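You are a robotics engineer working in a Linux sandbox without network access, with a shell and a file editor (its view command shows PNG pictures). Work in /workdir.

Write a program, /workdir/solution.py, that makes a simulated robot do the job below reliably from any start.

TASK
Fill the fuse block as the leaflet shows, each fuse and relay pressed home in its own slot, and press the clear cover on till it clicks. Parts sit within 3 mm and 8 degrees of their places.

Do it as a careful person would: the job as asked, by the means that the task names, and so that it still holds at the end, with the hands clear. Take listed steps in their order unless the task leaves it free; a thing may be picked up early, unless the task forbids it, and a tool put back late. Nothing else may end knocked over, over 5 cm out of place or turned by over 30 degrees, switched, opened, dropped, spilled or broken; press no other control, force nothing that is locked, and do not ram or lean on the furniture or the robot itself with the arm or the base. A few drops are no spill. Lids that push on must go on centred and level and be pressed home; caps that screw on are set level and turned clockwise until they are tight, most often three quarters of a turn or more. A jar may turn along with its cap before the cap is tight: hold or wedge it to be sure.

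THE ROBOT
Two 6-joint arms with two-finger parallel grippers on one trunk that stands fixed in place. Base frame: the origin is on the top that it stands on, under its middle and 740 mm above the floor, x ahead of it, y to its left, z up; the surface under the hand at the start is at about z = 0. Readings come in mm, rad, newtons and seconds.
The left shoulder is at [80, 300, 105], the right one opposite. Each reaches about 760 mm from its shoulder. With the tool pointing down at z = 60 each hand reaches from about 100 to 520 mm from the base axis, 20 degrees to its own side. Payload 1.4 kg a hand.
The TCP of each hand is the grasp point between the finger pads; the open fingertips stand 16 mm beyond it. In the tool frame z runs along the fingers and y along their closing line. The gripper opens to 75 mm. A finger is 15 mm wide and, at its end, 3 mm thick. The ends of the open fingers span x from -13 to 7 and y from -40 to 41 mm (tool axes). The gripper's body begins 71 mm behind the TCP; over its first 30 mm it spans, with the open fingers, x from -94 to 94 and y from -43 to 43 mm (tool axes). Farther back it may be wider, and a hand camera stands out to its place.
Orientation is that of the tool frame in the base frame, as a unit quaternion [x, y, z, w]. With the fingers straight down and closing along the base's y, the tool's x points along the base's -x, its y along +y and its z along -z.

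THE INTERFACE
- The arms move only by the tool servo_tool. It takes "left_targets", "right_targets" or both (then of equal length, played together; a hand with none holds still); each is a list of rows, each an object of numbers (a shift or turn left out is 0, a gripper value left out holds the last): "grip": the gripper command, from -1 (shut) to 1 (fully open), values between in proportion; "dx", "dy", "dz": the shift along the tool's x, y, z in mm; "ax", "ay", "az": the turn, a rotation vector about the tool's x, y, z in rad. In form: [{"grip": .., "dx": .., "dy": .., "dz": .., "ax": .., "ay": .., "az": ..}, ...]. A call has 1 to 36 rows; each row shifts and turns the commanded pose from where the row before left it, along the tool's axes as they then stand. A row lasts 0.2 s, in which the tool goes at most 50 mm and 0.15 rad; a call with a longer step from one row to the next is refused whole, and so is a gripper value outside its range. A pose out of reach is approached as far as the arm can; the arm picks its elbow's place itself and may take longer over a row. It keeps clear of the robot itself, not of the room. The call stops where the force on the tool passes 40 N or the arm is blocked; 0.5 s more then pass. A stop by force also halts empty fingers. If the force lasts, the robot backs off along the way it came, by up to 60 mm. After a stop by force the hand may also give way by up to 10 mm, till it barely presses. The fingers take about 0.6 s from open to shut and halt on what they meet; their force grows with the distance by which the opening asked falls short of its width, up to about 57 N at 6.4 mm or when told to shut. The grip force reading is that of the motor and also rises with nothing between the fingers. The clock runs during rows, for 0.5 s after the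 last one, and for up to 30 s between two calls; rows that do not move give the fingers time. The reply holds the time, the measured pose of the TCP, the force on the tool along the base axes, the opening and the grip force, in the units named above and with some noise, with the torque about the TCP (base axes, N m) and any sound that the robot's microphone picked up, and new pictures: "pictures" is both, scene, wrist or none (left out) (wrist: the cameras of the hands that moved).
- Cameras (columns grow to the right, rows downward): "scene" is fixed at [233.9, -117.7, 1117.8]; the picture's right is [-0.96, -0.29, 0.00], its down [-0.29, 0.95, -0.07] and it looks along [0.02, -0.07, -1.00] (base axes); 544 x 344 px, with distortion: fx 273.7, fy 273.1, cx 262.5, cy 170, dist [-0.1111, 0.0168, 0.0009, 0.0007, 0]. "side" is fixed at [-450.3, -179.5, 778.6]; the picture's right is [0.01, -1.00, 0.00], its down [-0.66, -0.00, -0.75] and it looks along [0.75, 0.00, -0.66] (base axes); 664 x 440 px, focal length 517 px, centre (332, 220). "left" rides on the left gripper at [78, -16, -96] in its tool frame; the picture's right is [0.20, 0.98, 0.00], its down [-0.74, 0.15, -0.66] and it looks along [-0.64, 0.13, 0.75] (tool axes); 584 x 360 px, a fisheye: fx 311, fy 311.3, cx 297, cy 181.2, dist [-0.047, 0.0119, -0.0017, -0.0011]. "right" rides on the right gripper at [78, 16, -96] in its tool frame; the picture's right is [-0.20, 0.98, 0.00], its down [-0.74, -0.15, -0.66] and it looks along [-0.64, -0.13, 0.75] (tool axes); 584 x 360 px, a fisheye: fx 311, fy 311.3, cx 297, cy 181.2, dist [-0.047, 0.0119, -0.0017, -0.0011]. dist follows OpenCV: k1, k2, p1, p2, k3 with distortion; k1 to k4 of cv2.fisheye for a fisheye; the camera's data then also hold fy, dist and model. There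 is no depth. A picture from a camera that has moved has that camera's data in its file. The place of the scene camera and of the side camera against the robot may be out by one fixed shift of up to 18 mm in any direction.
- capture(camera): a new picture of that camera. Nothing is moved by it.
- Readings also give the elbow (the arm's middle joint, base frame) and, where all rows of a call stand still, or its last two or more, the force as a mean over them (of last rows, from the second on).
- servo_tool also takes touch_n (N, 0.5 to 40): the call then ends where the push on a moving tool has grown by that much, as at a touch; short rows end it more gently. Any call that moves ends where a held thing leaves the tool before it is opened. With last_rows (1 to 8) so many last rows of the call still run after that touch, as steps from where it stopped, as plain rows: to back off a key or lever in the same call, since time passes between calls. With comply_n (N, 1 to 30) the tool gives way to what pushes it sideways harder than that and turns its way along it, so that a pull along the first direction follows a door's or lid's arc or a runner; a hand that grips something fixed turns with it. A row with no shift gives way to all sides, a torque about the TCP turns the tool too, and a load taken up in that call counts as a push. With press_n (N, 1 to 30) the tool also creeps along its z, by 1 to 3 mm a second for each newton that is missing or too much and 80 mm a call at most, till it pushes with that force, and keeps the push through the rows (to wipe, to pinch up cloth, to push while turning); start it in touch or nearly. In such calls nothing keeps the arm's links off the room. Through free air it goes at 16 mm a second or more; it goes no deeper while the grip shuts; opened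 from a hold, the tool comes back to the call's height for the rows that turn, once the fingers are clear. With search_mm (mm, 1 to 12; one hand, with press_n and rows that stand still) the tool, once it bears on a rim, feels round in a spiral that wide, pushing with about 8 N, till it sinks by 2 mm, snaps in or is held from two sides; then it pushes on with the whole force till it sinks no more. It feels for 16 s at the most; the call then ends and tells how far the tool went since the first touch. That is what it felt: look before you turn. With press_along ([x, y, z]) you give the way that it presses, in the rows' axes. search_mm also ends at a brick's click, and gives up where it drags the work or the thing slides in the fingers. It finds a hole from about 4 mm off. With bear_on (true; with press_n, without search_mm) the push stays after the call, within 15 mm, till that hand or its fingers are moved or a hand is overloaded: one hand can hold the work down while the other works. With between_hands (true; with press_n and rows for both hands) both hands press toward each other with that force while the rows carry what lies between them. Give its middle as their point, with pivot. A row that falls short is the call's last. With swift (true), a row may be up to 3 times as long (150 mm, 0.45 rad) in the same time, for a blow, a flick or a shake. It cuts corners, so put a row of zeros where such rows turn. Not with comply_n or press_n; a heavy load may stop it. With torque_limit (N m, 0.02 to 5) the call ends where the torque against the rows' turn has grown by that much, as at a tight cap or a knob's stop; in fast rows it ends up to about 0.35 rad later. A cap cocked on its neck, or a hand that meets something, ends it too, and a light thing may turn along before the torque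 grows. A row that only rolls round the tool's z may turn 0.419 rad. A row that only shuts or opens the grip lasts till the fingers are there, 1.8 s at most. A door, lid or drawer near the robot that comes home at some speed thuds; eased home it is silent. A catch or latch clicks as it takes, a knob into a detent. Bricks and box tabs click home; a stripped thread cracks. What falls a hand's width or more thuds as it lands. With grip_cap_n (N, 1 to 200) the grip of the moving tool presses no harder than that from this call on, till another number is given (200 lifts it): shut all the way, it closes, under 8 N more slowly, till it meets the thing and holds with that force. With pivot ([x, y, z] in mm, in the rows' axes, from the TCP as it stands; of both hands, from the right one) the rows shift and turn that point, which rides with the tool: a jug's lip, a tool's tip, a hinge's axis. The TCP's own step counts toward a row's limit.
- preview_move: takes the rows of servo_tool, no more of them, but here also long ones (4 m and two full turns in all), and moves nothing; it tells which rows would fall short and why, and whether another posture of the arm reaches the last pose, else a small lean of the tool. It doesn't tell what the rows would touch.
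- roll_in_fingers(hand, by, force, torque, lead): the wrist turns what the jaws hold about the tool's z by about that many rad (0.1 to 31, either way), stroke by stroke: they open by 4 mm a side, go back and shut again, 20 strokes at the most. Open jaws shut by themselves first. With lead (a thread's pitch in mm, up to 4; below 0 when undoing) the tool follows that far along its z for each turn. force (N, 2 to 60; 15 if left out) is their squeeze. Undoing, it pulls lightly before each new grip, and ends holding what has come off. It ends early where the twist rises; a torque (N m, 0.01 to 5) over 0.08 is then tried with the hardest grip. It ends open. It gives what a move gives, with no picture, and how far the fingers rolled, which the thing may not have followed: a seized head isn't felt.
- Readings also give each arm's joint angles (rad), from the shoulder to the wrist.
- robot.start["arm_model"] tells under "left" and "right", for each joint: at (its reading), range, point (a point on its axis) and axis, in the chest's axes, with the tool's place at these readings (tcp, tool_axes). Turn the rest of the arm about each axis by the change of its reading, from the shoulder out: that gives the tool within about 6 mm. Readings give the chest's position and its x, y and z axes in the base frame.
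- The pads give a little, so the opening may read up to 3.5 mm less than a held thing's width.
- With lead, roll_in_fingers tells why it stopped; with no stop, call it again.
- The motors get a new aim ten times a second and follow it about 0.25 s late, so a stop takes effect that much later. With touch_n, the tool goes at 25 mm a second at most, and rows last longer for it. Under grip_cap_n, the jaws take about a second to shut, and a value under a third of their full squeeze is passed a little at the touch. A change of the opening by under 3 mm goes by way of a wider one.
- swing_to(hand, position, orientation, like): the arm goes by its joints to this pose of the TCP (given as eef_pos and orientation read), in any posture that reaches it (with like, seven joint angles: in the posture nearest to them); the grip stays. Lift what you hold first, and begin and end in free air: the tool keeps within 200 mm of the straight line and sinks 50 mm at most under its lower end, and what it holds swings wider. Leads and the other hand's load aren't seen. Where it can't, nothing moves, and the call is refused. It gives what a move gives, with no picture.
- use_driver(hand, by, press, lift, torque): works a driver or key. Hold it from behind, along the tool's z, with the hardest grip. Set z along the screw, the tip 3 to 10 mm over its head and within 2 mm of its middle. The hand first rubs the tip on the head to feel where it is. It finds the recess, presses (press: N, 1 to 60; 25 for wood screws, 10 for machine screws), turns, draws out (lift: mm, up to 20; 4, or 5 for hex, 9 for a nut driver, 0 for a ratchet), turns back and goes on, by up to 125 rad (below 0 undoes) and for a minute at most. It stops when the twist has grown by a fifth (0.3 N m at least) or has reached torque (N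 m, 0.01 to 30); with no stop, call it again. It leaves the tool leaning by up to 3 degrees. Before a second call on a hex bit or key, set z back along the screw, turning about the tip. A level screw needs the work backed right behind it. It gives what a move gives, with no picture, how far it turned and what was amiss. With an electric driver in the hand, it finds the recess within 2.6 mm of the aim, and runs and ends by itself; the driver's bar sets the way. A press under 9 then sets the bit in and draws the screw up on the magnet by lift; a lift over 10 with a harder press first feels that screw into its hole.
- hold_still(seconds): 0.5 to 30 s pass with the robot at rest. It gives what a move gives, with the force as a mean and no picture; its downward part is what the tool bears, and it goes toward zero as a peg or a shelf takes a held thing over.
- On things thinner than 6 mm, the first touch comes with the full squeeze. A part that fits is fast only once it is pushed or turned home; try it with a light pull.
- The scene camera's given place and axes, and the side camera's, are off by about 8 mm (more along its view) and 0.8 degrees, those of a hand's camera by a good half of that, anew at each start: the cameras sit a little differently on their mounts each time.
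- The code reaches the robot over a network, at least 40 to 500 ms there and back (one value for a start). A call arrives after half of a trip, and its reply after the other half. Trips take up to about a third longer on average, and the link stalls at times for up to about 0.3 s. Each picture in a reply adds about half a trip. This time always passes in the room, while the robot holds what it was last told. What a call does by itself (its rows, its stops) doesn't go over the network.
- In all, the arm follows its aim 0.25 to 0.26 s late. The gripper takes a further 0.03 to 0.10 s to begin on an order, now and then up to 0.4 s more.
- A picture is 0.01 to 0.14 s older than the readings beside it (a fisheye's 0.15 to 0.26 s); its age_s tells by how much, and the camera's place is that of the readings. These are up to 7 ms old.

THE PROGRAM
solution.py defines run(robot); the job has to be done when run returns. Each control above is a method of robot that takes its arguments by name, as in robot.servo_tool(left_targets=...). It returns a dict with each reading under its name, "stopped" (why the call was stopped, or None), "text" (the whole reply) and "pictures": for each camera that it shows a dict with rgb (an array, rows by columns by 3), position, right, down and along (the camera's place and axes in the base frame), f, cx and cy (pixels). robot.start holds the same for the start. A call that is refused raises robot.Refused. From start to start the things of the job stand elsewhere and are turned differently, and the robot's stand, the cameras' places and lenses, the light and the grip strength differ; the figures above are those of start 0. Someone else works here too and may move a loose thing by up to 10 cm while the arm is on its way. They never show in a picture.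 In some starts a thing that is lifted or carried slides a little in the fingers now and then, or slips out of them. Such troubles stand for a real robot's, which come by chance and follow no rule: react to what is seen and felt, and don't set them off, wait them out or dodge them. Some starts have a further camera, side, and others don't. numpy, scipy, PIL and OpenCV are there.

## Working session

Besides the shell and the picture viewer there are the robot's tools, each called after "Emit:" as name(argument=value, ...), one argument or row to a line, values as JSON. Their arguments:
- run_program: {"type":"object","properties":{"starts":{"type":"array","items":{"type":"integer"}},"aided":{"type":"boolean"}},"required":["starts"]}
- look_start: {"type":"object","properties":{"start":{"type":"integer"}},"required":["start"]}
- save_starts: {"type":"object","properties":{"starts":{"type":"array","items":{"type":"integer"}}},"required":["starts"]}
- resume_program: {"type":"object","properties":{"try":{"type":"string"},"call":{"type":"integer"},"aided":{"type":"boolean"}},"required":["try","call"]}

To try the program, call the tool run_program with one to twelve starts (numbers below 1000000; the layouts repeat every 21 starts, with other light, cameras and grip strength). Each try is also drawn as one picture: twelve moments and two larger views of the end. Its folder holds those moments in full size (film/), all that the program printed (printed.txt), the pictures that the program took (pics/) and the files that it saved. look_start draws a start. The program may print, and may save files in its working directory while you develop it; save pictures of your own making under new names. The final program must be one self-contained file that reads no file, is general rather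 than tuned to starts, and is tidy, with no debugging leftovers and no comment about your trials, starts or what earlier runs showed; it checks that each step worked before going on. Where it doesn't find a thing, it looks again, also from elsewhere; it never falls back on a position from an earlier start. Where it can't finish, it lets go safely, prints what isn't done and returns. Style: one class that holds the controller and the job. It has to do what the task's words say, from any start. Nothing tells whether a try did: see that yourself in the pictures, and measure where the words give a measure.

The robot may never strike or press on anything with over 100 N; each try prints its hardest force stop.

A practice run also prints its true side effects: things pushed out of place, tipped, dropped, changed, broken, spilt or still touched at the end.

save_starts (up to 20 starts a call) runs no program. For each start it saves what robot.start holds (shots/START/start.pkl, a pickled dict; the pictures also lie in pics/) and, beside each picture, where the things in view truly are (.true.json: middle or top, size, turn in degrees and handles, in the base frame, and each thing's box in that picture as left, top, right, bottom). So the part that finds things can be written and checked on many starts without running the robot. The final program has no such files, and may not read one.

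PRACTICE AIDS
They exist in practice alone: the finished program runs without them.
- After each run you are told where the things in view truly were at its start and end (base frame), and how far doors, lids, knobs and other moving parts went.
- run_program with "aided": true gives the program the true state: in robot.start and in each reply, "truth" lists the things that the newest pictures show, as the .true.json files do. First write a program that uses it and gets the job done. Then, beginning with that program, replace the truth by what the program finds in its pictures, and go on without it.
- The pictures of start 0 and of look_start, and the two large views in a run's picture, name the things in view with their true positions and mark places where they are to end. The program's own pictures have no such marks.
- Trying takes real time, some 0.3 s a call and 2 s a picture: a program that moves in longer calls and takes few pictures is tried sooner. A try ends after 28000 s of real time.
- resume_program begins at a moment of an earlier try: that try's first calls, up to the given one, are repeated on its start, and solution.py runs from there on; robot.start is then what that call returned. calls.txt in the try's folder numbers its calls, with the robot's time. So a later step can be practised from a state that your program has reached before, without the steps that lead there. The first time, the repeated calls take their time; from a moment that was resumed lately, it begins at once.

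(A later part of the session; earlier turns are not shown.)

View /workdir/tmp/a.png

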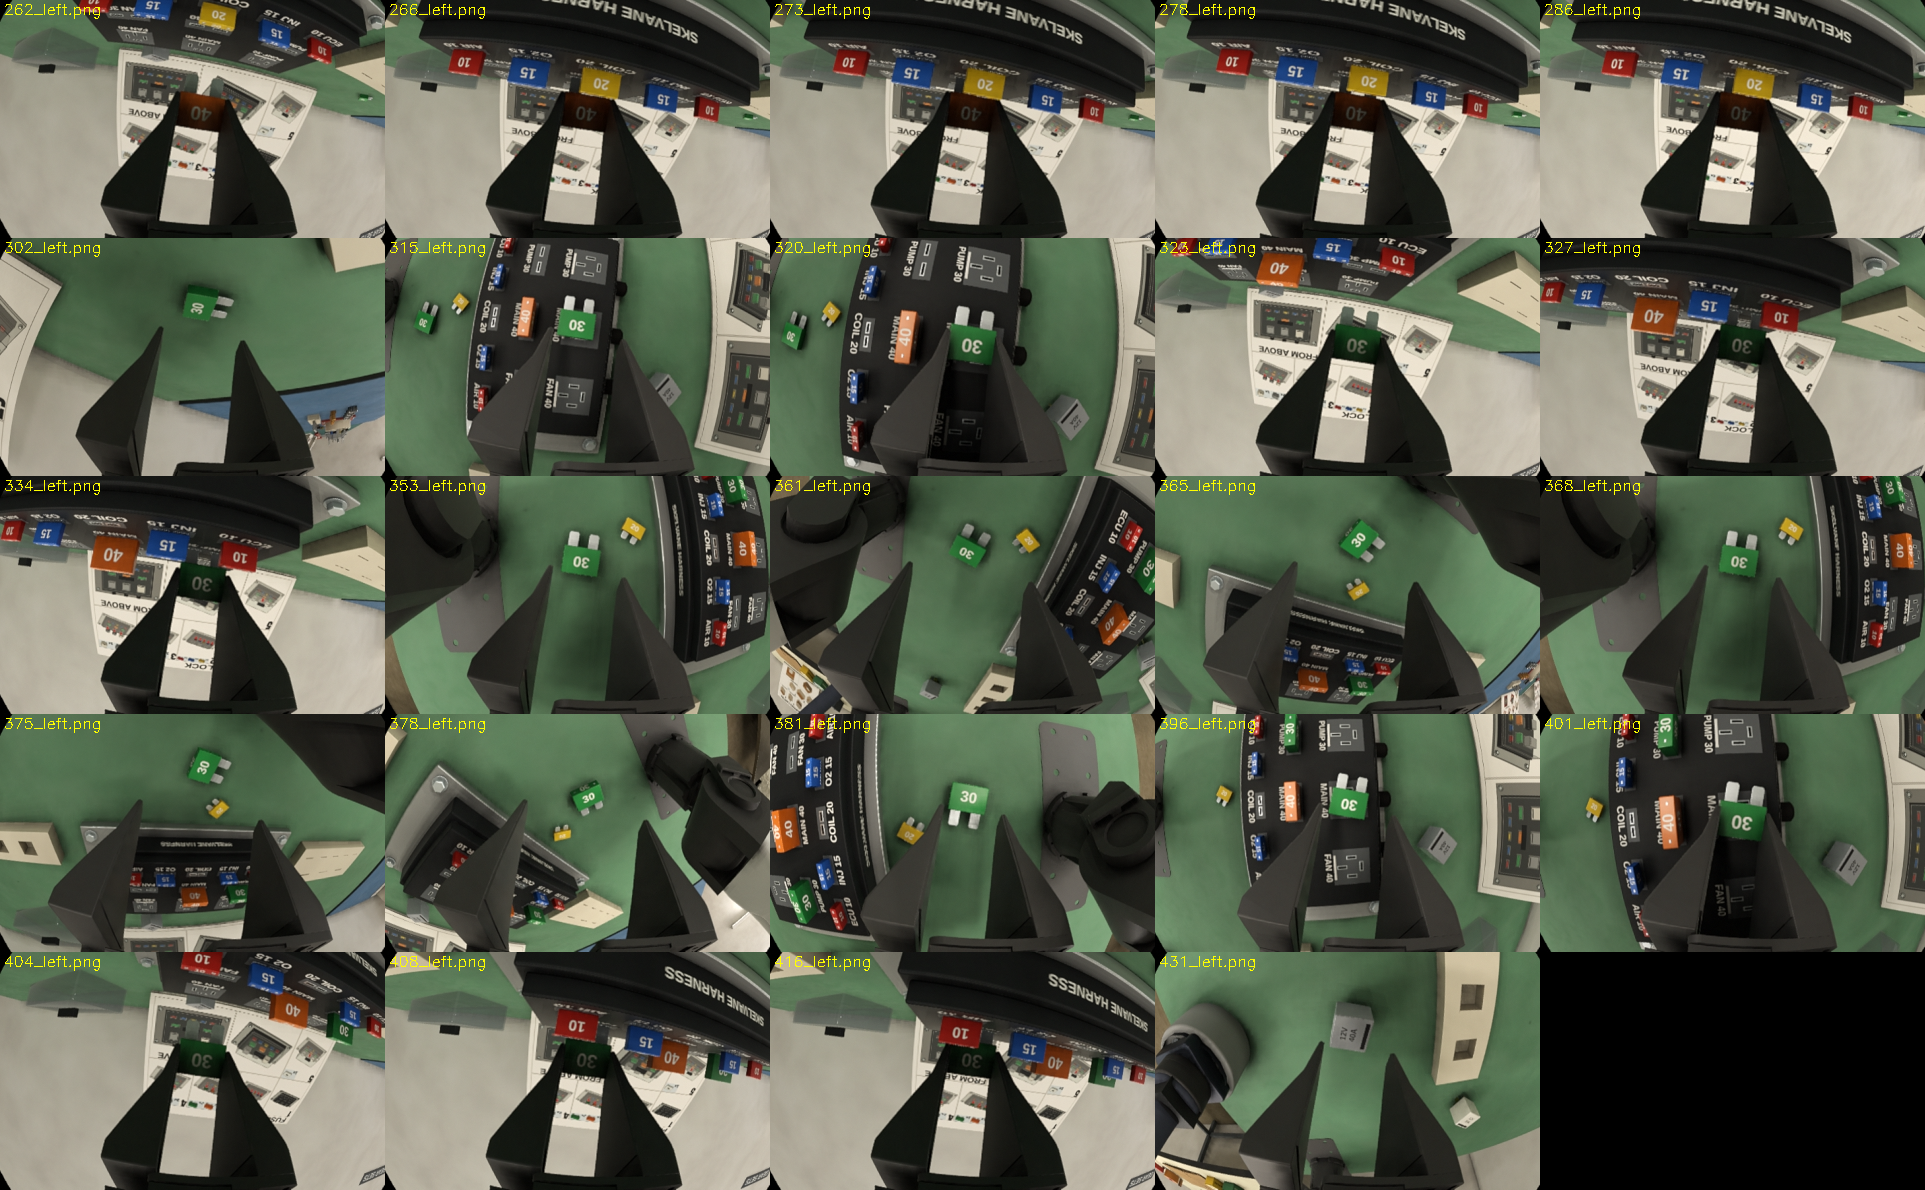

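View /workdir/tmp/b.png

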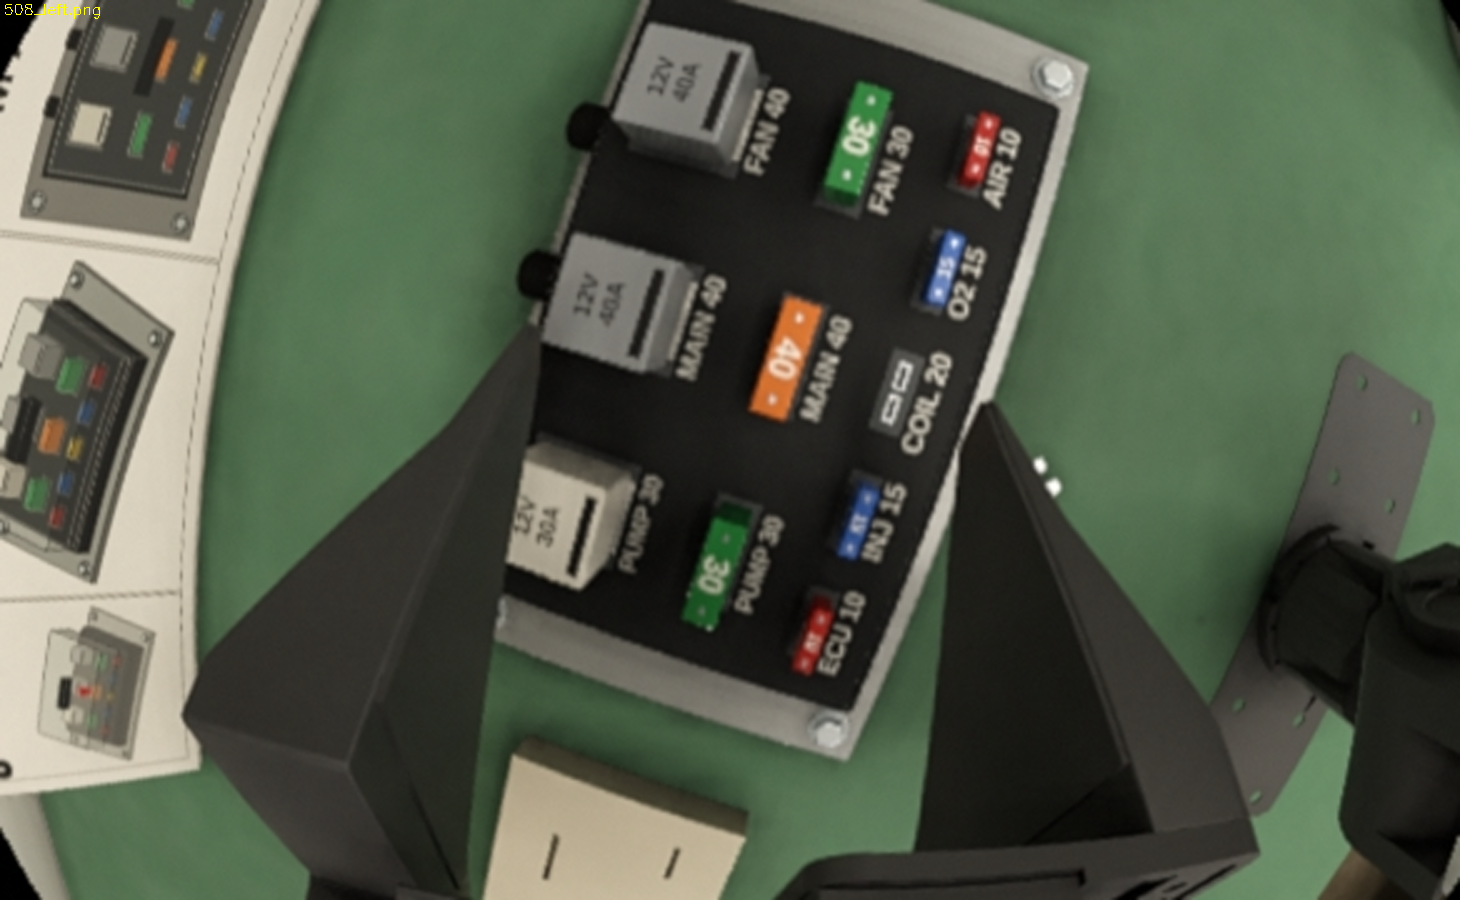

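```bash
cd /workdir; sed -n 1,60p src/e_fit.py; cat dev3.py | head -120; cat devutil.py | head -60; sed -n 195,252p runs/057_start1043/calls.txt | tr '\n' ';'
```

```text
    # ---- Fitting shapes to pictures ----

    @staticmethod
    def paint(view, colour):
        """How much each pixel of a balanced view has a colour, from 0 to 1."""
        if colour not in view.paints:
            smooth = cv2.GaussianBlur(view.colours, (0, 0), 0.6)
            hue, saturation, value = cv2.split(cv2.cvtColor(smooth, cv2.COLOR_RGB2HSV))
            if colour in HUES:
                off = np.abs((hue - HUES[colour] + 180) % 360 - 180)
                near = ramp(off, 30, 20) if colour in ("green", "blue") else ramp(off, 15, 10)
                least = {"red": 0.25, "blue": 0.25, "green": 0.35}.get(colour, 0.33)
                amount = near * ramp(saturation - 8 / (value + 1), least, least + 0.12)
            elif colour == "brass":
                amount = ramp(np.abs(hue - 45), 30, 20) * ramp(saturation, 0.2, 0.35)
            elif colour == "black":
                amount = ramp(value, 55, 35) * ramp(view.off_mat, 0.08, 0.2)
            else:
                amount = ramp(view.off_mat, 0.1, 0.24) * ramp(saturation, 0.4, 0.3) * ramp(value, 25, 45)
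            for old in list(view.paints)[:-1]:
                del view.paints[old]
            view.paints[colour] = amount.astype(np.float32)
        return view.paints[colour]

    def in_sight(self, view, points):
        """Which points are in the picture and not behind the gripper."""
        pixels = project(view, points)
        inside = ((pixels > 4) & (pixels < np.array(view.grey.shape[::-1]) - 5)).all(-1)
        if view.arm is None or not len(points):
            return inside
        eye = (view.arm.mount @ nudge(view.arm.mount_error))
        local = apply(eye @ inverse(view.pose), points)
        levels = np.r_[np.arange(17.0, -30, -1.5), np.arange(-30, -90, -5)]
        share = (levels - local[:, 2:]) / (eye[2, 3] - local[:, 2:] + 1e-9)
        x, y = (local[:, axis, None] + share * (eye[axis, 3] - local[:, axis, None]) for axis in (0, 1))
        z, back, thickness = np.array(FINGER_PROFILE[::-1]).T
        beside = np.abs(y) - view.opening / 2
        finger = (beside > -1) & (beside < np.interp(levels, z, thickness) + 1)
        blocked = (finger | (levels < -55) & (np.abs(y) < 66)) & (share > 0) & (share < 1)
        return inside & ~(blocked & (x < FINGER_FRONT + 1) & (x > np.interp(levels, z, back) - 1)).any(1)

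    def outline(self, view, shape, frame, blades=True):
        """The visible points on a shape's outline: their numbers, their pixels and the way outward from these."""
        eye = apply(inverse(frame), view.pose[:3, 3])
        facing = (shape.faces @ eye - (shape.faces * shape.points[:, None]).sum(-1)) > 0
        chosen = np.flatnonzero((facing[:, 0] != facing[:, 1]) & (shape.on_body | blades))
        chosen = chosen[~hidden_by(shape.boxes, shape.points[chosen], eye)]
        chosen = chosen[self.in_sight(view, apply(frame, shape.points[chosen]))]
        points = shape.points[chosen]
        pixels, along, out = project(view, apply(frame, [points, points + 0.1 * shape.ways[chosen],
                                                         points + 0.1 * shape.faces[chosen].sum(1)]))
        across = unit((along - pixels)[:, ::-1] * (1, -1))
        return chosen, pixels, across * np.sign(((out - pixels) * across).sum(1))[:, None]

    def find_edges(self, view, pixels, outward, reach, colour=None):
        """How far out from each pixel an edge lies, and how clear it is; with a colour, the edge of that colour."""
        steps = np.arange(-reach - 2, reach + 2.1, 0.5)
        spots = pixels[:, None] + outward[:, None] * steps[:, None]
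        if colour:
            total = np.cumsum(sample(self.paint(view, colour), spots), 1)
import sys; sys.path.insert(0,'/workdir')
from devutil import *
from mont import mont
import traceback
def short(x):
    if isinstance(x,(float,np.floating)): return '%.2f'%x
    return str(x)
class Dev(FuseBlockJob):
    """the job, with a log"""
    def begin(j):
        j.out=open('out.txt','w'); j.log=[]; j.ims=[]; j.labs=[]; j.cur=None
    def p(j,*a): print(*map(short,a),file=j.out,flush=True)
    def trace(j,*a): j.p('     ',*a)
    def note(j,part,what): j.p('      note',what,j.latched,j.tr(part))
    def tr(j,part):
        c=j.middle(part) if not part.carried else apply(j.tool(j.busy)@part.hold,part.shape.middle)
        T=[t for t in j.reply.get('truth',[]) if t['name'].startswith(part.colour) and part.kind.replace('relay','cube') in t['name'] or part.kind=='cover' and 'cover' in t['name']]
        if not T: return ''
        S=part.shape; f=part.frame if not part.carried else j.tool(j.busy)@part.hold; c=apply(f,(S.corners.min(0)+S.corners.max(0))/2)
        t=min(T,key=lambda t: np.linalg.norm(c-t['centre'])); return 'T-me %s yaw %s tilt %s (me %.0f)'%((t['centre']-c).round(1),t['yaw'],t['tilt'],np.arccos(np.clip(f[2,2],-1,1))/DEG)
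    def take_reply(j,arm,reply,path=()):
        super().take_reply(arm,reply,path)
        extra=[l for l in reply['text'].split('\n') if l and not l.startswith(('left_','right_','t:','chest','right joints','left joints','left ','right '))]
        extra=[l for l in extra if not l.startswith(('picture','truth','stops so far'))]+[l for l in reply['text'].split('\n') if l.startswith(('left ','right ')) and 'joints allow' not in l]
        if reply['stopped'] or extra: j.p('      !',j.robot.n,round(reply['t']),(reply['stopped'] or '')[:90],str(extra)[:200],'w',j.width(arm))
    def keep(j,what,part,view,frame,**kw):
        j.log.append(dict(what=what,kind=part.kind,colour=part.colour,frame=frame,view=slim(view),t=j.reply['t'],n=j.robot.n,truth=j.reply.get('truth'),block=j.block,**kw))
        j.ims.append(overlay(j,view,part.shape,frame,*({'cover':(180,0.6)}.get(part.kind,(72,1.5))))); j.labs.append('%d %s'%(j.robot.n,what))
    def confirm(j,part,view):
        f=part.frame; super().confirm(part,view); j.keep('hover',part,view,part.frame,thought=f,flat=part.flat); j.p('      ',j.tr(part))
    def fit_held(j,part,view,doubt,ground=None):
        h0=part.hold; super().fit_held(part,view,doubt,ground); S=part.shape; f=j.tool(view.arm,view.joints)@part.hold
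        j.p('      held',ground is not None,getattr(view,'patches',0),'moved',apply(part.hold,S.middle)-apply(h0,S.middle),turn_vector(part.hold[:3,:3]@h0[:3,:3].T)/DEG,np.array(j.agreement([view],S,f)),'w',j.width(view.arm),j.tr(part))
        j.keep('held',part,view,f,hold0=h0,hold=part.hold,ground=ground,tool=j.tool(view.arm,view.joints))
    def make_move(j,p,m):
        j.p('MOVE n',j.robot.n,'t',round(j.reply['t']),p.colour,p.kind,'at',apply(inverse(j.block),j.middle(p)).round(),m.arm.name,'askew'*(m.pick is not m.grip),'xyz'[np.abs(m.axes[:,1]).argmax()],round(slant(p.frame@m.pick)/DEG),round(slant(m.target.frame@m.grip)/DEG),'open',m.opening,m.release,'HOME' if m.target.slot and m.target.slot.colour==p.colour else 'SLOT' if m.target.slot else 'to',apply(inverse(j.block),m.target.frame[:3,3]).round())
        super().make_move(p,m)
        if p.home: j.p('   HOME',round(j.reply['t']))
    def push(j,arm,start,point,forces):
        r=super().push(arm,start,point,forces)
        if len(forces)==1 and forces[0][2]<-4: j.p('      press',-forces[0][2],r,j.latched,np.array(j.reply[arm.name+'_ft_force']))
        return r
    def shut(j,arm):
        a=j.tool(arm); super().shut(arm); j.p('      closed',j.width(arm),(j.tool(arm)-a)[:3,3])
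    def recover(j,p,m):
        j.p('RECOVER',j.robot.n,sys.exc_info()[1],'w',j.width(m.arm),p.carried); super().recover(p,m)
    def find_again(j,p):
        j.p('FIND AGAIN',j.robot.n,p.colour,p.kind); super().find_again(p); j.listing()
    def listing(j):
        j.p('   parts',' '.join('%s%s%s%s%s'%(p.kind[0],p.colour[0],apply(inverse(j.block),j.middle(p))[:2].round().astype(int).tolist(),'' if p.sure else '?','' if p.frame[2,2]>.99 else '/%d'%round(np.arccos(np.clip(p.frame[2,2],-1,1))/DEG)) for p in j.parts+[j.cover] if p and not p.home))
    def survey(j,views):
        j.p('SURVEY',j.robot.n,round(j.reply['t'])); super().survey(views); j.listing()
    def resolve(j,part,views):
        r=super().resolve(part,views); j.log.append(dict(what='resolve',kind=part.kind,colour=part.colour,frame=part.frame,views=[slim(v) for v in views],n=j.robot.n,sure=part.sure,truth=j.reply.get('truth'),block=j.block)); return r
    def work_on(j,slot,last):
        j.checkpoint(); return super().work_on(slot,last)
    def checkpoint(j):
        keep={k:vars(j).pop(k) for k in ('out','ims','labs','log')}; s=[a.sightings for a in j.arms]
        for a in j.arms: a.sightings=[copy.copy(v) for v in a.sightings[:1]]
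        try: dump(j,'state_%d.pkl'%j.robot.n)
        finally:
            vars(j).update(keep)
            for a,x in zip(j.arms,s): a.sightings=x
    def finish(j):
        arms=[copy.copy(x) for x in j.arms]
        for x in arms: x.sightings=[]
        pickle.dump(dict(log=j.log,arms=arms,block=j.block,leaflet=j.leaflet,face=j.face,patches=j.face_patches,parts=j.parts,cover=j.cover,holders=j.holders),open('log.pkl','wb'))
        for k in range(0,len(j.ims),35): mont(j.ims[k:k+35],7,1,'m%d.png'%(k//35),j.labs[k:k+35])
        j.p('END',round(j.reply['t']),j.robot.n,'cpu',round(time.process_time()),time.strftime('%H:%M:%S'))
def whole(robot):
    j=Dev(Spy(robot)); j.begin(); j.p('start',time.strftime('%H:%M:%S'))
    try: j.run()
    except Exception: j.p(traceback.format_exc()); print('crashed')
    j.finish()
def resumed(robot,state):
    j=restore(robot,state,Dev); j.begin(); j.reply=robot.start; j.shyness=getattr(j,'shyness',0); j.failed_grips=getattr(j,'failed_grips',[])
    for p in j.parts+[j.cover]:
        if p: p.shape=SHAPES[p.kind]
    try: j.fill_block(); j.travel(j.busy,j.busy.parked)
    except Exception: j.p(traceback.format_exc()); print('crashed')
    j.finish()
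import sys,pickle,copy,time; sys.path[:0]=['/workdir','/workdir/tmp']
from job import *
import job
np.set_printoptions(precision=2,suppress=True,linewidth=200)
def slim(v):
    d={k:x for k,x in vars(v).items() if k not in('grey','colours','off_mat','arm','free','rgb','paints','maps')}
    d['rgb']=v.rgb.astype(np.uint8); d['free']=v.free.astype(np.uint8); d['arm']=v.arm.name if v.arm else None
    return d
def fat(d):
    v=Record(**d); v.rgb=v.rgb.astype(np.float32); v.free=v.free.astype(np.float32); v.grey=cv2.cvtColor(v.rgb,cv2.COLOR_RGB2GRAY); v.paints={}; v.maps={}; return v
def all_truth(start):
    from cam import truth
    f=[t for t in start['truth'] if t['name']=='leaflet'][0]
    for s in range(21):
        T=truth(s)
        if sum(any(t['name']==u['name'] and t['centre']==u['centre'] for u in T) for t in start['truth'])>=len(start['truth'])-1: return s,T

def offline(L):
    j=FuseBlockJob.__new__(FuseBlockJob); j.arms=L['arms']; j.block=L['block']; j.leaflet=L.get('leaflet'); j.holders=[]; j.parts=[]; j.cover=None
    j.busy=None; j.failed_grips=[]; j.shyness=0
    for a in j.arms: a.parked=np.array([-a.sign*1.95,-0.4,1.7,1.3,0,0])
    j.face,j.face_patches=j.draw_face(); j.random=np.random.default_rng(0)
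    return j
def wake(j,d):
    v=fat(d); v.arm=next((a for a in j.arms if a.name==d['arm']),None); j.balance(v,j.block); return v
def overlay(j,v,shape,frame,h=40,s=4,centre=None,flip=True):
    c=project(v,apply(frame,shape.middle) if centre is None else centre).round().astype(int)
    im=cv2.copyMakeBorder(v.rgb.astype(np.uint8)[:,:,::-1],400,400,400,400,0)
    c=np.clip(c,-200,700); im=im[c[1]+400-h:c[1]+400+h,c[0]+400-h:c[0]+400+h]
    im=cv2.resize(im,None,fx=s,fy=s,interpolation=cv2.INTER_CUBIC)
    ch,px,out=j.outline(v,shape,frame)
    for k,p in zip(ch,px): cv2.circle(im,tuple((((p-c+h+0.5)*s-0.5)*16).astype(int)),14,(0,255,255) if shape.on_body[k] else (255,0,255),-1,cv2.LINE_AA,4)
    return im[::-1,::-1].copy() if flip else im

class Spy:
    """counts calls, logs replies"""
    def __init__(s,robot,n=0): s.robot=robot; s.start=robot.start; s.n=n; s.Refused=robot.Refused; s.log=[]
    def __getattr__(s,k):
        def f(**kw):
            r=getattr(s.robot,k)(**kw); s.n+=1; return r
        return f
def dump(j,name):
    r=j.robot; j.robot=None; rep=j.reply; j.reply={k:v for k,v in rep.items() if k!='pictures'}
    for a in j.arms:
        for v in a.sightings: v.paints={}; v.maps={}
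    pickle.dump((vars(j),r.n),open(name,'wb')); j.robot=r; j.reply=rep
def restore(robot,name,cls=None):
    d,n=pickle.load(open(name,'rb')); cls=cls or FuseBlockJob; j=cls.__new__(cls); vars(j).update(d); j.robot=Spy(robot,n); return j
def load_truth(j,T,M):
    j.parts=[]; j.holders=[]
    for t in T:
        n=t['name']; R=turn(Z*t['yaw']*DEG)@turn(X*t['tilt']*DEG)
        if n in('fuse holder','relay holder'):
            j.holders.append(Record(frame=M@pose((*t['centre'][:2],0),R),shape=make_shape([box(HOLDERS[n[0]=='r'])]))); continue
        if n=='leaflet' or 'holder' in n or not ('fuse' in n or 'relay' in n): continue
        colour,kind=n.split()[:2]; kind={'cube':'relay','fuse':'cover'}.get(kind,kind); S=SHAPES[kind]; cm=(S.corners.min(0)+S.corners.max(0))/2
        f=pose(np.array(t['centre'])-R@cm,R); low=apply(f,S.corners)[:,2].min(); f[2,3]-=low-min((0,10,18),key=lambda z:abs(z-low)) if min(abs(low-z) for z in (0,10,18))<1.5 else 0
        p=Record(kind=kind,colour='black' if kind=='cover' else colour,shape=S,frame=M@f,sure=True,flat=True,home=False,carried=False,views=[])
        if kind=='cover': j.cover=p
        else: j.parts.append(p)
195 429.1 s servo_tool;196 430.2 s servo_tool;197 431.8 s servo_tool;198 433.5 s servo_tool;199 440.2 s servo_tool;200 441.0 s servo_tool;201 443.1 s servo_tool;202 445.0 s servo_tool;203 447.0 s servo_tool;204 448.8 s servo_tool;205 450.0 s servo_tool;206 451.6 s servo_tool;207 458.9 s servo_tool;208 460.1 s servo_tool;209 461.7 s servo_tool;210 463.3 s servo_tool;211 464.9 s servo_tool;212 465.9 s servo_tool;213 469.2 s servo_tool;214 470.0 s servo_tool;215 472.2 s servo_tool;216 474.2 s servo_tool;217 476.0 s servo_tool;218 477.2 s servo_tool;219 478.0 s servo_tool;220 479.8 s servo_tool;221 485.3 s servo_tool;222 486.1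 s servo_tool;223 488.4 s servo_tool;224 490.3 s servo_tool;225 492.1 s servo_tool;226 492.9 s servo_tool;227 493.1 s preview_move;228 495.7 s servo_tool;229 495.8 s preview_move;230 497.0 s servo_tool;231 497.1 s preview_move;232 498.3 s servo_tool;233 499.1 s servo_tool;234 500.9 s servo_tool;235 502.9 s servo_tool;236 504.8 s servo_tool;237 506.6 s servo_tool;238 507.4 s servo_tool;239 507.7 s preview_move;240 510.3 s servo_tool;241 510.3 s preview_move;242 511.5 s servo_tool;243 511.6 s preview_move;244 512.8 s servo_tool;245 513.6 s servo_tool;246 513.7 s preview_move;247 514.9 s servo_tool;248 516.1 s servo_tool;249 517.1 s servo_tool;250 518.3 s servo_tool;251 519.1 s swing_to;252 522.1 s servo_tool;
```

```bash
cd /workdir; cat src/g_plan.py
```

```text
    # ---- Planning how to hold a part and where to take it ----

    def fixtures(self):
        """The frames and boxes of the block and the holders: what a part may lie on."""
        boxes = [box((*PLATE_SIZE, PLATE_Z), -FACE_Z * Z), box((*BODY_SIZE, LEDGE_Z), -FACE_Z * Z),
                 box((*FACE_SIZE, FACE_Z), -FACE_Z * Z), box((130, 30, 18), (0, 66, -31))]
        boxes += [box((14, 14, 17), (x, y, -FACE_Z)) for x in (-117, 117) for y in (-60, 60)]
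        return [(self.block, each) for each in boxes] + [(each.frame, each.shape.boxes[0]) for each in self.holders]

    def obstacles(self, part, margin=2.0):
        """The solids that the hand must miss when it takes a part, widened a little for what is not known."""
        solids = [solid(pose(), (-2000, -2000, -100), (2000, 2000, 0))] + self.backdrop()
        solids += [solid(frame, low - margin * (X + Y), high + margin * (X + Y))
                   for frame, (low, high) in self.fixtures()]
        for other in self.known():
            low, high = other.shape.corners.min(0), other.shape.corners.max(0)
            if other is part:
                solids += [solid(part.frame, *part.shape.boxes[1])] * (part is self.cover)
            elif other is self.cover:
                solids += [solid(other.frame, low - 2 - 2 * margin, high + 2 + 2 * margin)
                           for low, high in other.shape.boxes]
            elif other.sure:
                solids.append(solid(other.frame, low - margin, high + margin))
            else:
                reach, height = np.linalg.norm(other.shape.size) + 6, np.ptp(other.shape.corners[:, 2])
                solids.append(solid(pose(self.middle(other) * (1, 1, 0)), *box((reach, reach, height))))
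        return solids

    @staticmethod
    def resting(shape, axes, place):
        """The pose of a part that rests with the given axes, its body's middle above a place."""
        return pose(place - axes @ shape.middle * (1, 1, 0) - (shape.corners @ axes[2]).min() * Z, axes)

    @staticmethod
    def ways_to_hold(frame):
        """Tool axes in a part's frame, with the jaws on two opposite faces and the fingers coming from above."""
        for axis, sign in product(range(3), (1, -1)):
            closing, first = sign * np.eye(3)[axis], np.roll(np.eye(3)[axis], 1)
            for angle in np.arange(0, 360, 5) * DEG if abs(frame[2, axis]) < 0.6 else ():
                along = np.cos(angle) * first + np.sin(angle) * np.roll(first, 1)
                if frame[2, :3] @ along < -0.3:
                    yield np.stack([np.cross(closing, along), closing, along], 1)

    @staticmethod
    def grip(part, axes, frames):
        """The tool's pose in a part's frame: deep on the body, but above what the part rests on in each frame."""
        shape = part.shape
        place = shape.middle - axes @ (TIP - (5 + shape.size[2] / 9) * Z)
        place = place - abs(axes[2, 1]) * BLADE_LENGTHS[part.kind] / 2 * Z
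        tips = FINGER_END @ axes.T
        for frame in frames:
            up = frame[2, :3]
            floor = (shape.corners[:8] @ up).min() + (1.5 + shape.size[2] / 12) * (up[2] > 0.9)
            place = place + up * max(0.0, floor - ((tips + place) @ up).min())
        return pose(place, axes)

    def opening_for(self, arm, tool, width, solids, spare=0.0):
        """The widest useful opening with which the hand is clear at a pose, can shut and can rise, or None."""
        joints = self.joints_for(arm, tool, 0.04 + spare / 40)
        if joints is None or self.joints_for(arm, shifted(tool, 45 * Z), 0.04 + spare / 80) is None:
            return None
        near = [(to_box, half) for to_box, half in solids
                if np.linalg.norm(np.maximum(np.abs(apply(to_box, tool[:3, 3])) - half, 0)) < 330]
        if distance_to_solids(apply(tool, self.hand_points(arm, width)[:2 * len(FINGER)]), near).min() < -2.5:
            return None
        for play in (14, 10, 7, 5):
            hand = self.hand_points(arm, min(width + play + spare, FULL_OPENING))
            gaps = self.gaps(arm, joints, near, hand)
            needed = np.full(len(gaps), 4.0 + spare)
            needed[:len(hand)] = np.linalg.norm((hand - TIP) * (1, 0, 1), axis=1) * (0.035 + spare / 100) - 0.8
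            if (gaps > needed).all():
                return min(width + play, FULL_OPENING)
            if (gaps - needed).min() < -5 - play / 2:
                break
        return None

    def strain(self, arm, tool, spare):
        """How awkward a tool's pose is for an arm, the more so near one that has failed; endless if out of reach."""
        joints = self.joints_for(arm, tool, 0.04 + spare / 40)
        if joints is None:
            return np.inf
        repeats = sum(np.linalg.norm((tool - failed) * (20, 20, 20, 1)) < 25 for failed in self.failed_grips)
        return 4 * slant(tool) ** 2 + 0.03 * joints[5] ** 4 + 0.3 * max(0, 1 - joints[2]) + 2 * repeats

    def square_grips(self, part, frame, target):
        """The grips that lie square on a part, for taking it from a pose to a target.

        One for a slot leaves the blades free, and has the camera high over a part that lies, to judge its place well.
        """
        most = 72 if not target.slot else 27 if part is self.cover else 57
        for axes in self.ways_to_hold(frame):
            axis = int(np.abs(axes[:, 1]).argmax())
            unfit = target.slot and (axis == 2 or frame[2, 2] < 0.6 and frame[2, :3] @ axes[:, 0] < -0.35)
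            if slant(target.frame[:3, :3] @ axes) < most * DEG and not unfit:
                grip = self.grip(part, axes, (frame, target.frame))
                width = part.shape.size[axis] + (axis == 2) * BLADE_LENGTHS[part.kind]
                yield Record(axes=axes, grip=grip, pick=grip, width=width, span=width,
                             cost={"cover": (1, 0, 9), "relay": (0, 0, 3)}.get(part.kind, (0, 1, 3))[axis])

    def askew_grips(self, part, frame, target):
        """Grips for tight places, off a part's middle and askew, so that the part only squares up as the jaws shut."""
        squares, size = list(self.square_grips(part, frame, target)), part.shape.size
        for index in self.random.integers(len(squares), size=4000) if squares else ():
            square, off = squares[index], self.random.uniform(-1, 1, 4) * self.random.uniform(0.3, 1)
            shift = (0.5 * off[0] * np.abs(square.axes[:, 0]) @ size, 0, -size.min() * off[1] ** 2)
            pick = turned(square.grip @ pose(shift), turn(0.4 * (off[2] * X + off[3] * Z)), TIP)
            pads = apply(pick, TIP - 2.5 * Z + np.outer((-0.5, 0.5), square.width * Y)) - part.shape.middle
            if (np.abs(pads) * (1 - np.abs(square.axes[:, 1])) < size / 2).all():
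                between = part.shape.corners[:8] if part is self.cover else part.shape.corners
                span = 2 * np.abs(apply(inverse(pick), between)[:, 1]).max()
                yield Record(**dict(vars(square), pick=pick, span=span, cost=square.cost + 5 * off @ off))

    def feasible(self, arm, frame, grips, solids, spare=0.0, most=30):
        """The easiest of the grips with which a hand can take a part from a pose."""
        grips, chosen = [Record(**vars(grip)) for grip in grips], []
        for grip in grips:
            grip.arm, grip.source, grip.cost = arm, frame, grip.cost + self.strain(arm, frame @ grip.pick, spare)
        for grip in sorted(grips, key=lambda grip: grip.cost):
            if len(chosen) < most and grip.cost < np.inf:
                grip.opening = self.opening_for(arm, frame @ grip.pick, grip.span, solids, spare)
                chosen += [grip] * bool(grip.opening)
        return chosen

    def find_move(self, grips, targets, solids, spare=0.0):
        """The easiest move that takes a part with one of the grips to one of the targets, or None."""
        options = [(grip.cost + self.strain(grip.arm, target.frame @ grip.grip, spare), grip, target)
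                   for grip in grips for target in targets]
        for cost, grip, target in sorted(options, key=lambda option: option[0])[:60]:
            release = cost < np.inf and self.opening_for(grip.arm, target.frame @ grip.grip, grip.width, solids, spare)
            if release:
                return Record(**dict(vars(grip), cost=cost, target=target, release=release))
        return None

    def free_places(self, part, solids):
        """Places where a part can be put down in the working arm's reach: on the block's face, then on the mat."""
        reach = min(np.linalg.norm(np.ptp(part.shape.corners, axis=0)), LID[1]) / 2 + 12
        face = apply(self.block, [(x, 33, 0) for x in (0, -35, 35, -70, 70)])
        mat = apply(self.block, grid((900, 600), 1 / 30).reshape(-1, 3)) * (1, 1, 0)
        local, out = apply(inverse(self.block), mat)[:, :2], np.linalg.norm((mat - self.worker.base)[:, :2], axis=1)
        inside = (local > BENCH_LOW + 60 + reach).all(1) & (local < BENCH_HIGH - 60 - reach).all(1)
        ahead = (mat[:, 0] > 65 + reach) & (np.hypot(*mat.T[:2]) > 115 + reach)
        mat = mat[inside & ahead & (out > 165 + reach) & (out < 375 + reach)]
        room = np.minimum(distance_to_solids(mat + 5 * Z, solids[1:]), 85 + reach)
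        mat = mat[np.argsort(-room)][:(room > reach).sum()]
        free = distance_to_solids(face + (reach + 1) * Z, solids) > reach - 1
        chosen = list(face[free]) if part.colour in HUES else []
        for place in mat:
            if all(np.linalg.norm(place - other) > 50 for other in chosen) and len(chosen) < 16:
                chosen.append(place)
        return chosen

    def seats(self, slot):
        """The targets that a slot offers: only a relay has a wrong way round."""
        return [Record(frame=self.block @ slot.place @ pose(axes=turn(Z * flip)), slot=slot)
                for flip in ((0,) if slot.kind == "relay" else (0, np.pi))]

    def move_onward(self, part, frame, slot, places, solids, spare=0.0):
        """The working arm's move that brings a part from a pose into its slot, or else turns it the right way up."""
        if frame[2, 2] > 0.6 or frame[2, 2] > -0.6 and part.kind != "relay":
            groups = [self.seats(slot)]
        else:
            # It is let go short of a quarter turn, and tips the rest of the way by itself.
            ups = [Y - 0.4 * Z, -Y - 0.4 * Z] if frame[2, 2] < -0.6 else [Z + 0.17 * frame[2, :3]]
            groups = [[Record(frame=self.resting(part.shape, turn(Z * yaw) @ raising(up), place), slot=None)
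                       for place in places if place[2] < 1
                       for yaw in heading(place - self.worker.base) + np.arange(8) * np.pi / 4] for up in ups]
        for targets in filter(None, groups):
            grips = self.feasible(self.worker, frame, self.square_grips(part, frame, targets[0]), solids, spare)
            move = self.find_move(grips, targets, solids, spare)
            if move:
                return move
        return None

    def move_aside(self, part, slot, places, solids):
        """A move that lays a part flat in a free place, if possible in one from which it can go onward; or None."""
        def onward_cost(move, spare):
            onward = slot and self.move_onward(part, move.target.frame, slot, places, solids, spare)
            return onward.cost if onward else np.inf

        level = levelled(part.frame[:3, :3])
        for (ways, margin), arm in product(((self.square_grips, 2), (self.askew_grips, 1.5), (self.askew_grips, 0.5)),
                                           (self.worker, self.helper)):
            grips = self.feasible(arm, part.frame, ways(part, part.frame, Record(frame=pose(axes=level), slot=None)),
                                  self.obstacles(part, margin), most=15)
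            moves = []
            for place in places if grips else ():
                stages = [Record(frame=self.resting(part.shape, turn(Z * yaw) @ level, place), slot=None)
                          for yaw in np.arange(0, 360, 15) * DEG]
                stages = [stage for stage in stages if place[2] > 1
                          or distance_to_solids(apply(stage.frame, part.shape.points), solids[1:]).min() > 8]
                firsts = list(filter(None, (self.find_move(grips, [stage], solids) for stage in stages)))
                costs = [first.cost + onward_cost(first, 4) for first in firsts]
                if min(costs, default=np.inf) < np.inf:
                    return firsts[np.argmin(costs)]
                moves += firsts
            if moves:
                moves.sort(key=lambda move: move.cost)
                return next((move for move in moves if onward_cost(move, 0) < np.inf), moves[0])
        return None

    def slots_for(self, part, slot, solids):
        """The slots that a part may be taken to: its own, or for a fuse also an empty one in which to take a new grip.

        A fuse that lies goes in with the hand leaning, for which there may be no room beside the arm's post.
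        """
        if part.colour not in HUES:
            return [slot]
        others = [other for other in self.slots if other.kind == slot.kind and not other.part and other is not slot]
        slots = [slot] + sorted(others, key=lambda other: -self.distance_to_slot(other))
        if part.frame[2, 2] > 0.6:
            return slots
        return [max(slots, key=lambda each: self.room_to_lean(part, each, solids))]

    def room_to_lean(self, part, slot, solids):
        """How far from the robot the hand can stay while it leans to set a fuse into a slot; a low lean counts less."""
        arm, best, ample = self.worker, -1, 20
        for seat in self.seats(slot):
            for grip in self.square_grips(part, pose(axes=turn(X * np.pi / 2)), seat):
                tool = seat.frame @ grip.grip
                opening = best < ample and slant(tool) > 43 * DEG and self.opening_for(arm, tool, grip.width, solids, 4)
                if opening:
                    room = self.room(arm, self.posture(arm, tool), [], self.hand_points(arm, opening))
                    best = max(best, min(room, ample) - 8 * (slant(tool) < 48 * DEG))
        return best

    def distance_to_slot(self, slot):
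        return np.linalg.norm(apply(self.block, slot.place[:3, 3]) - self.worker.base)

    def plan(self, part, slot):
        """The next move for a part: onward if that can be done, or else aside; None if no hand can take it."""
        solids = self.obstacles(part)
        places, slots = self.free_places(part, solids), self.slots_for(part, slot, solids) if slot else [None]
        moves = (self.move_onward(part, part.frame, each, places, solids) for each in slots if each)
        return next(filter(None, moves), None) or self.move_aside(part, slots[0], places, solids)
```

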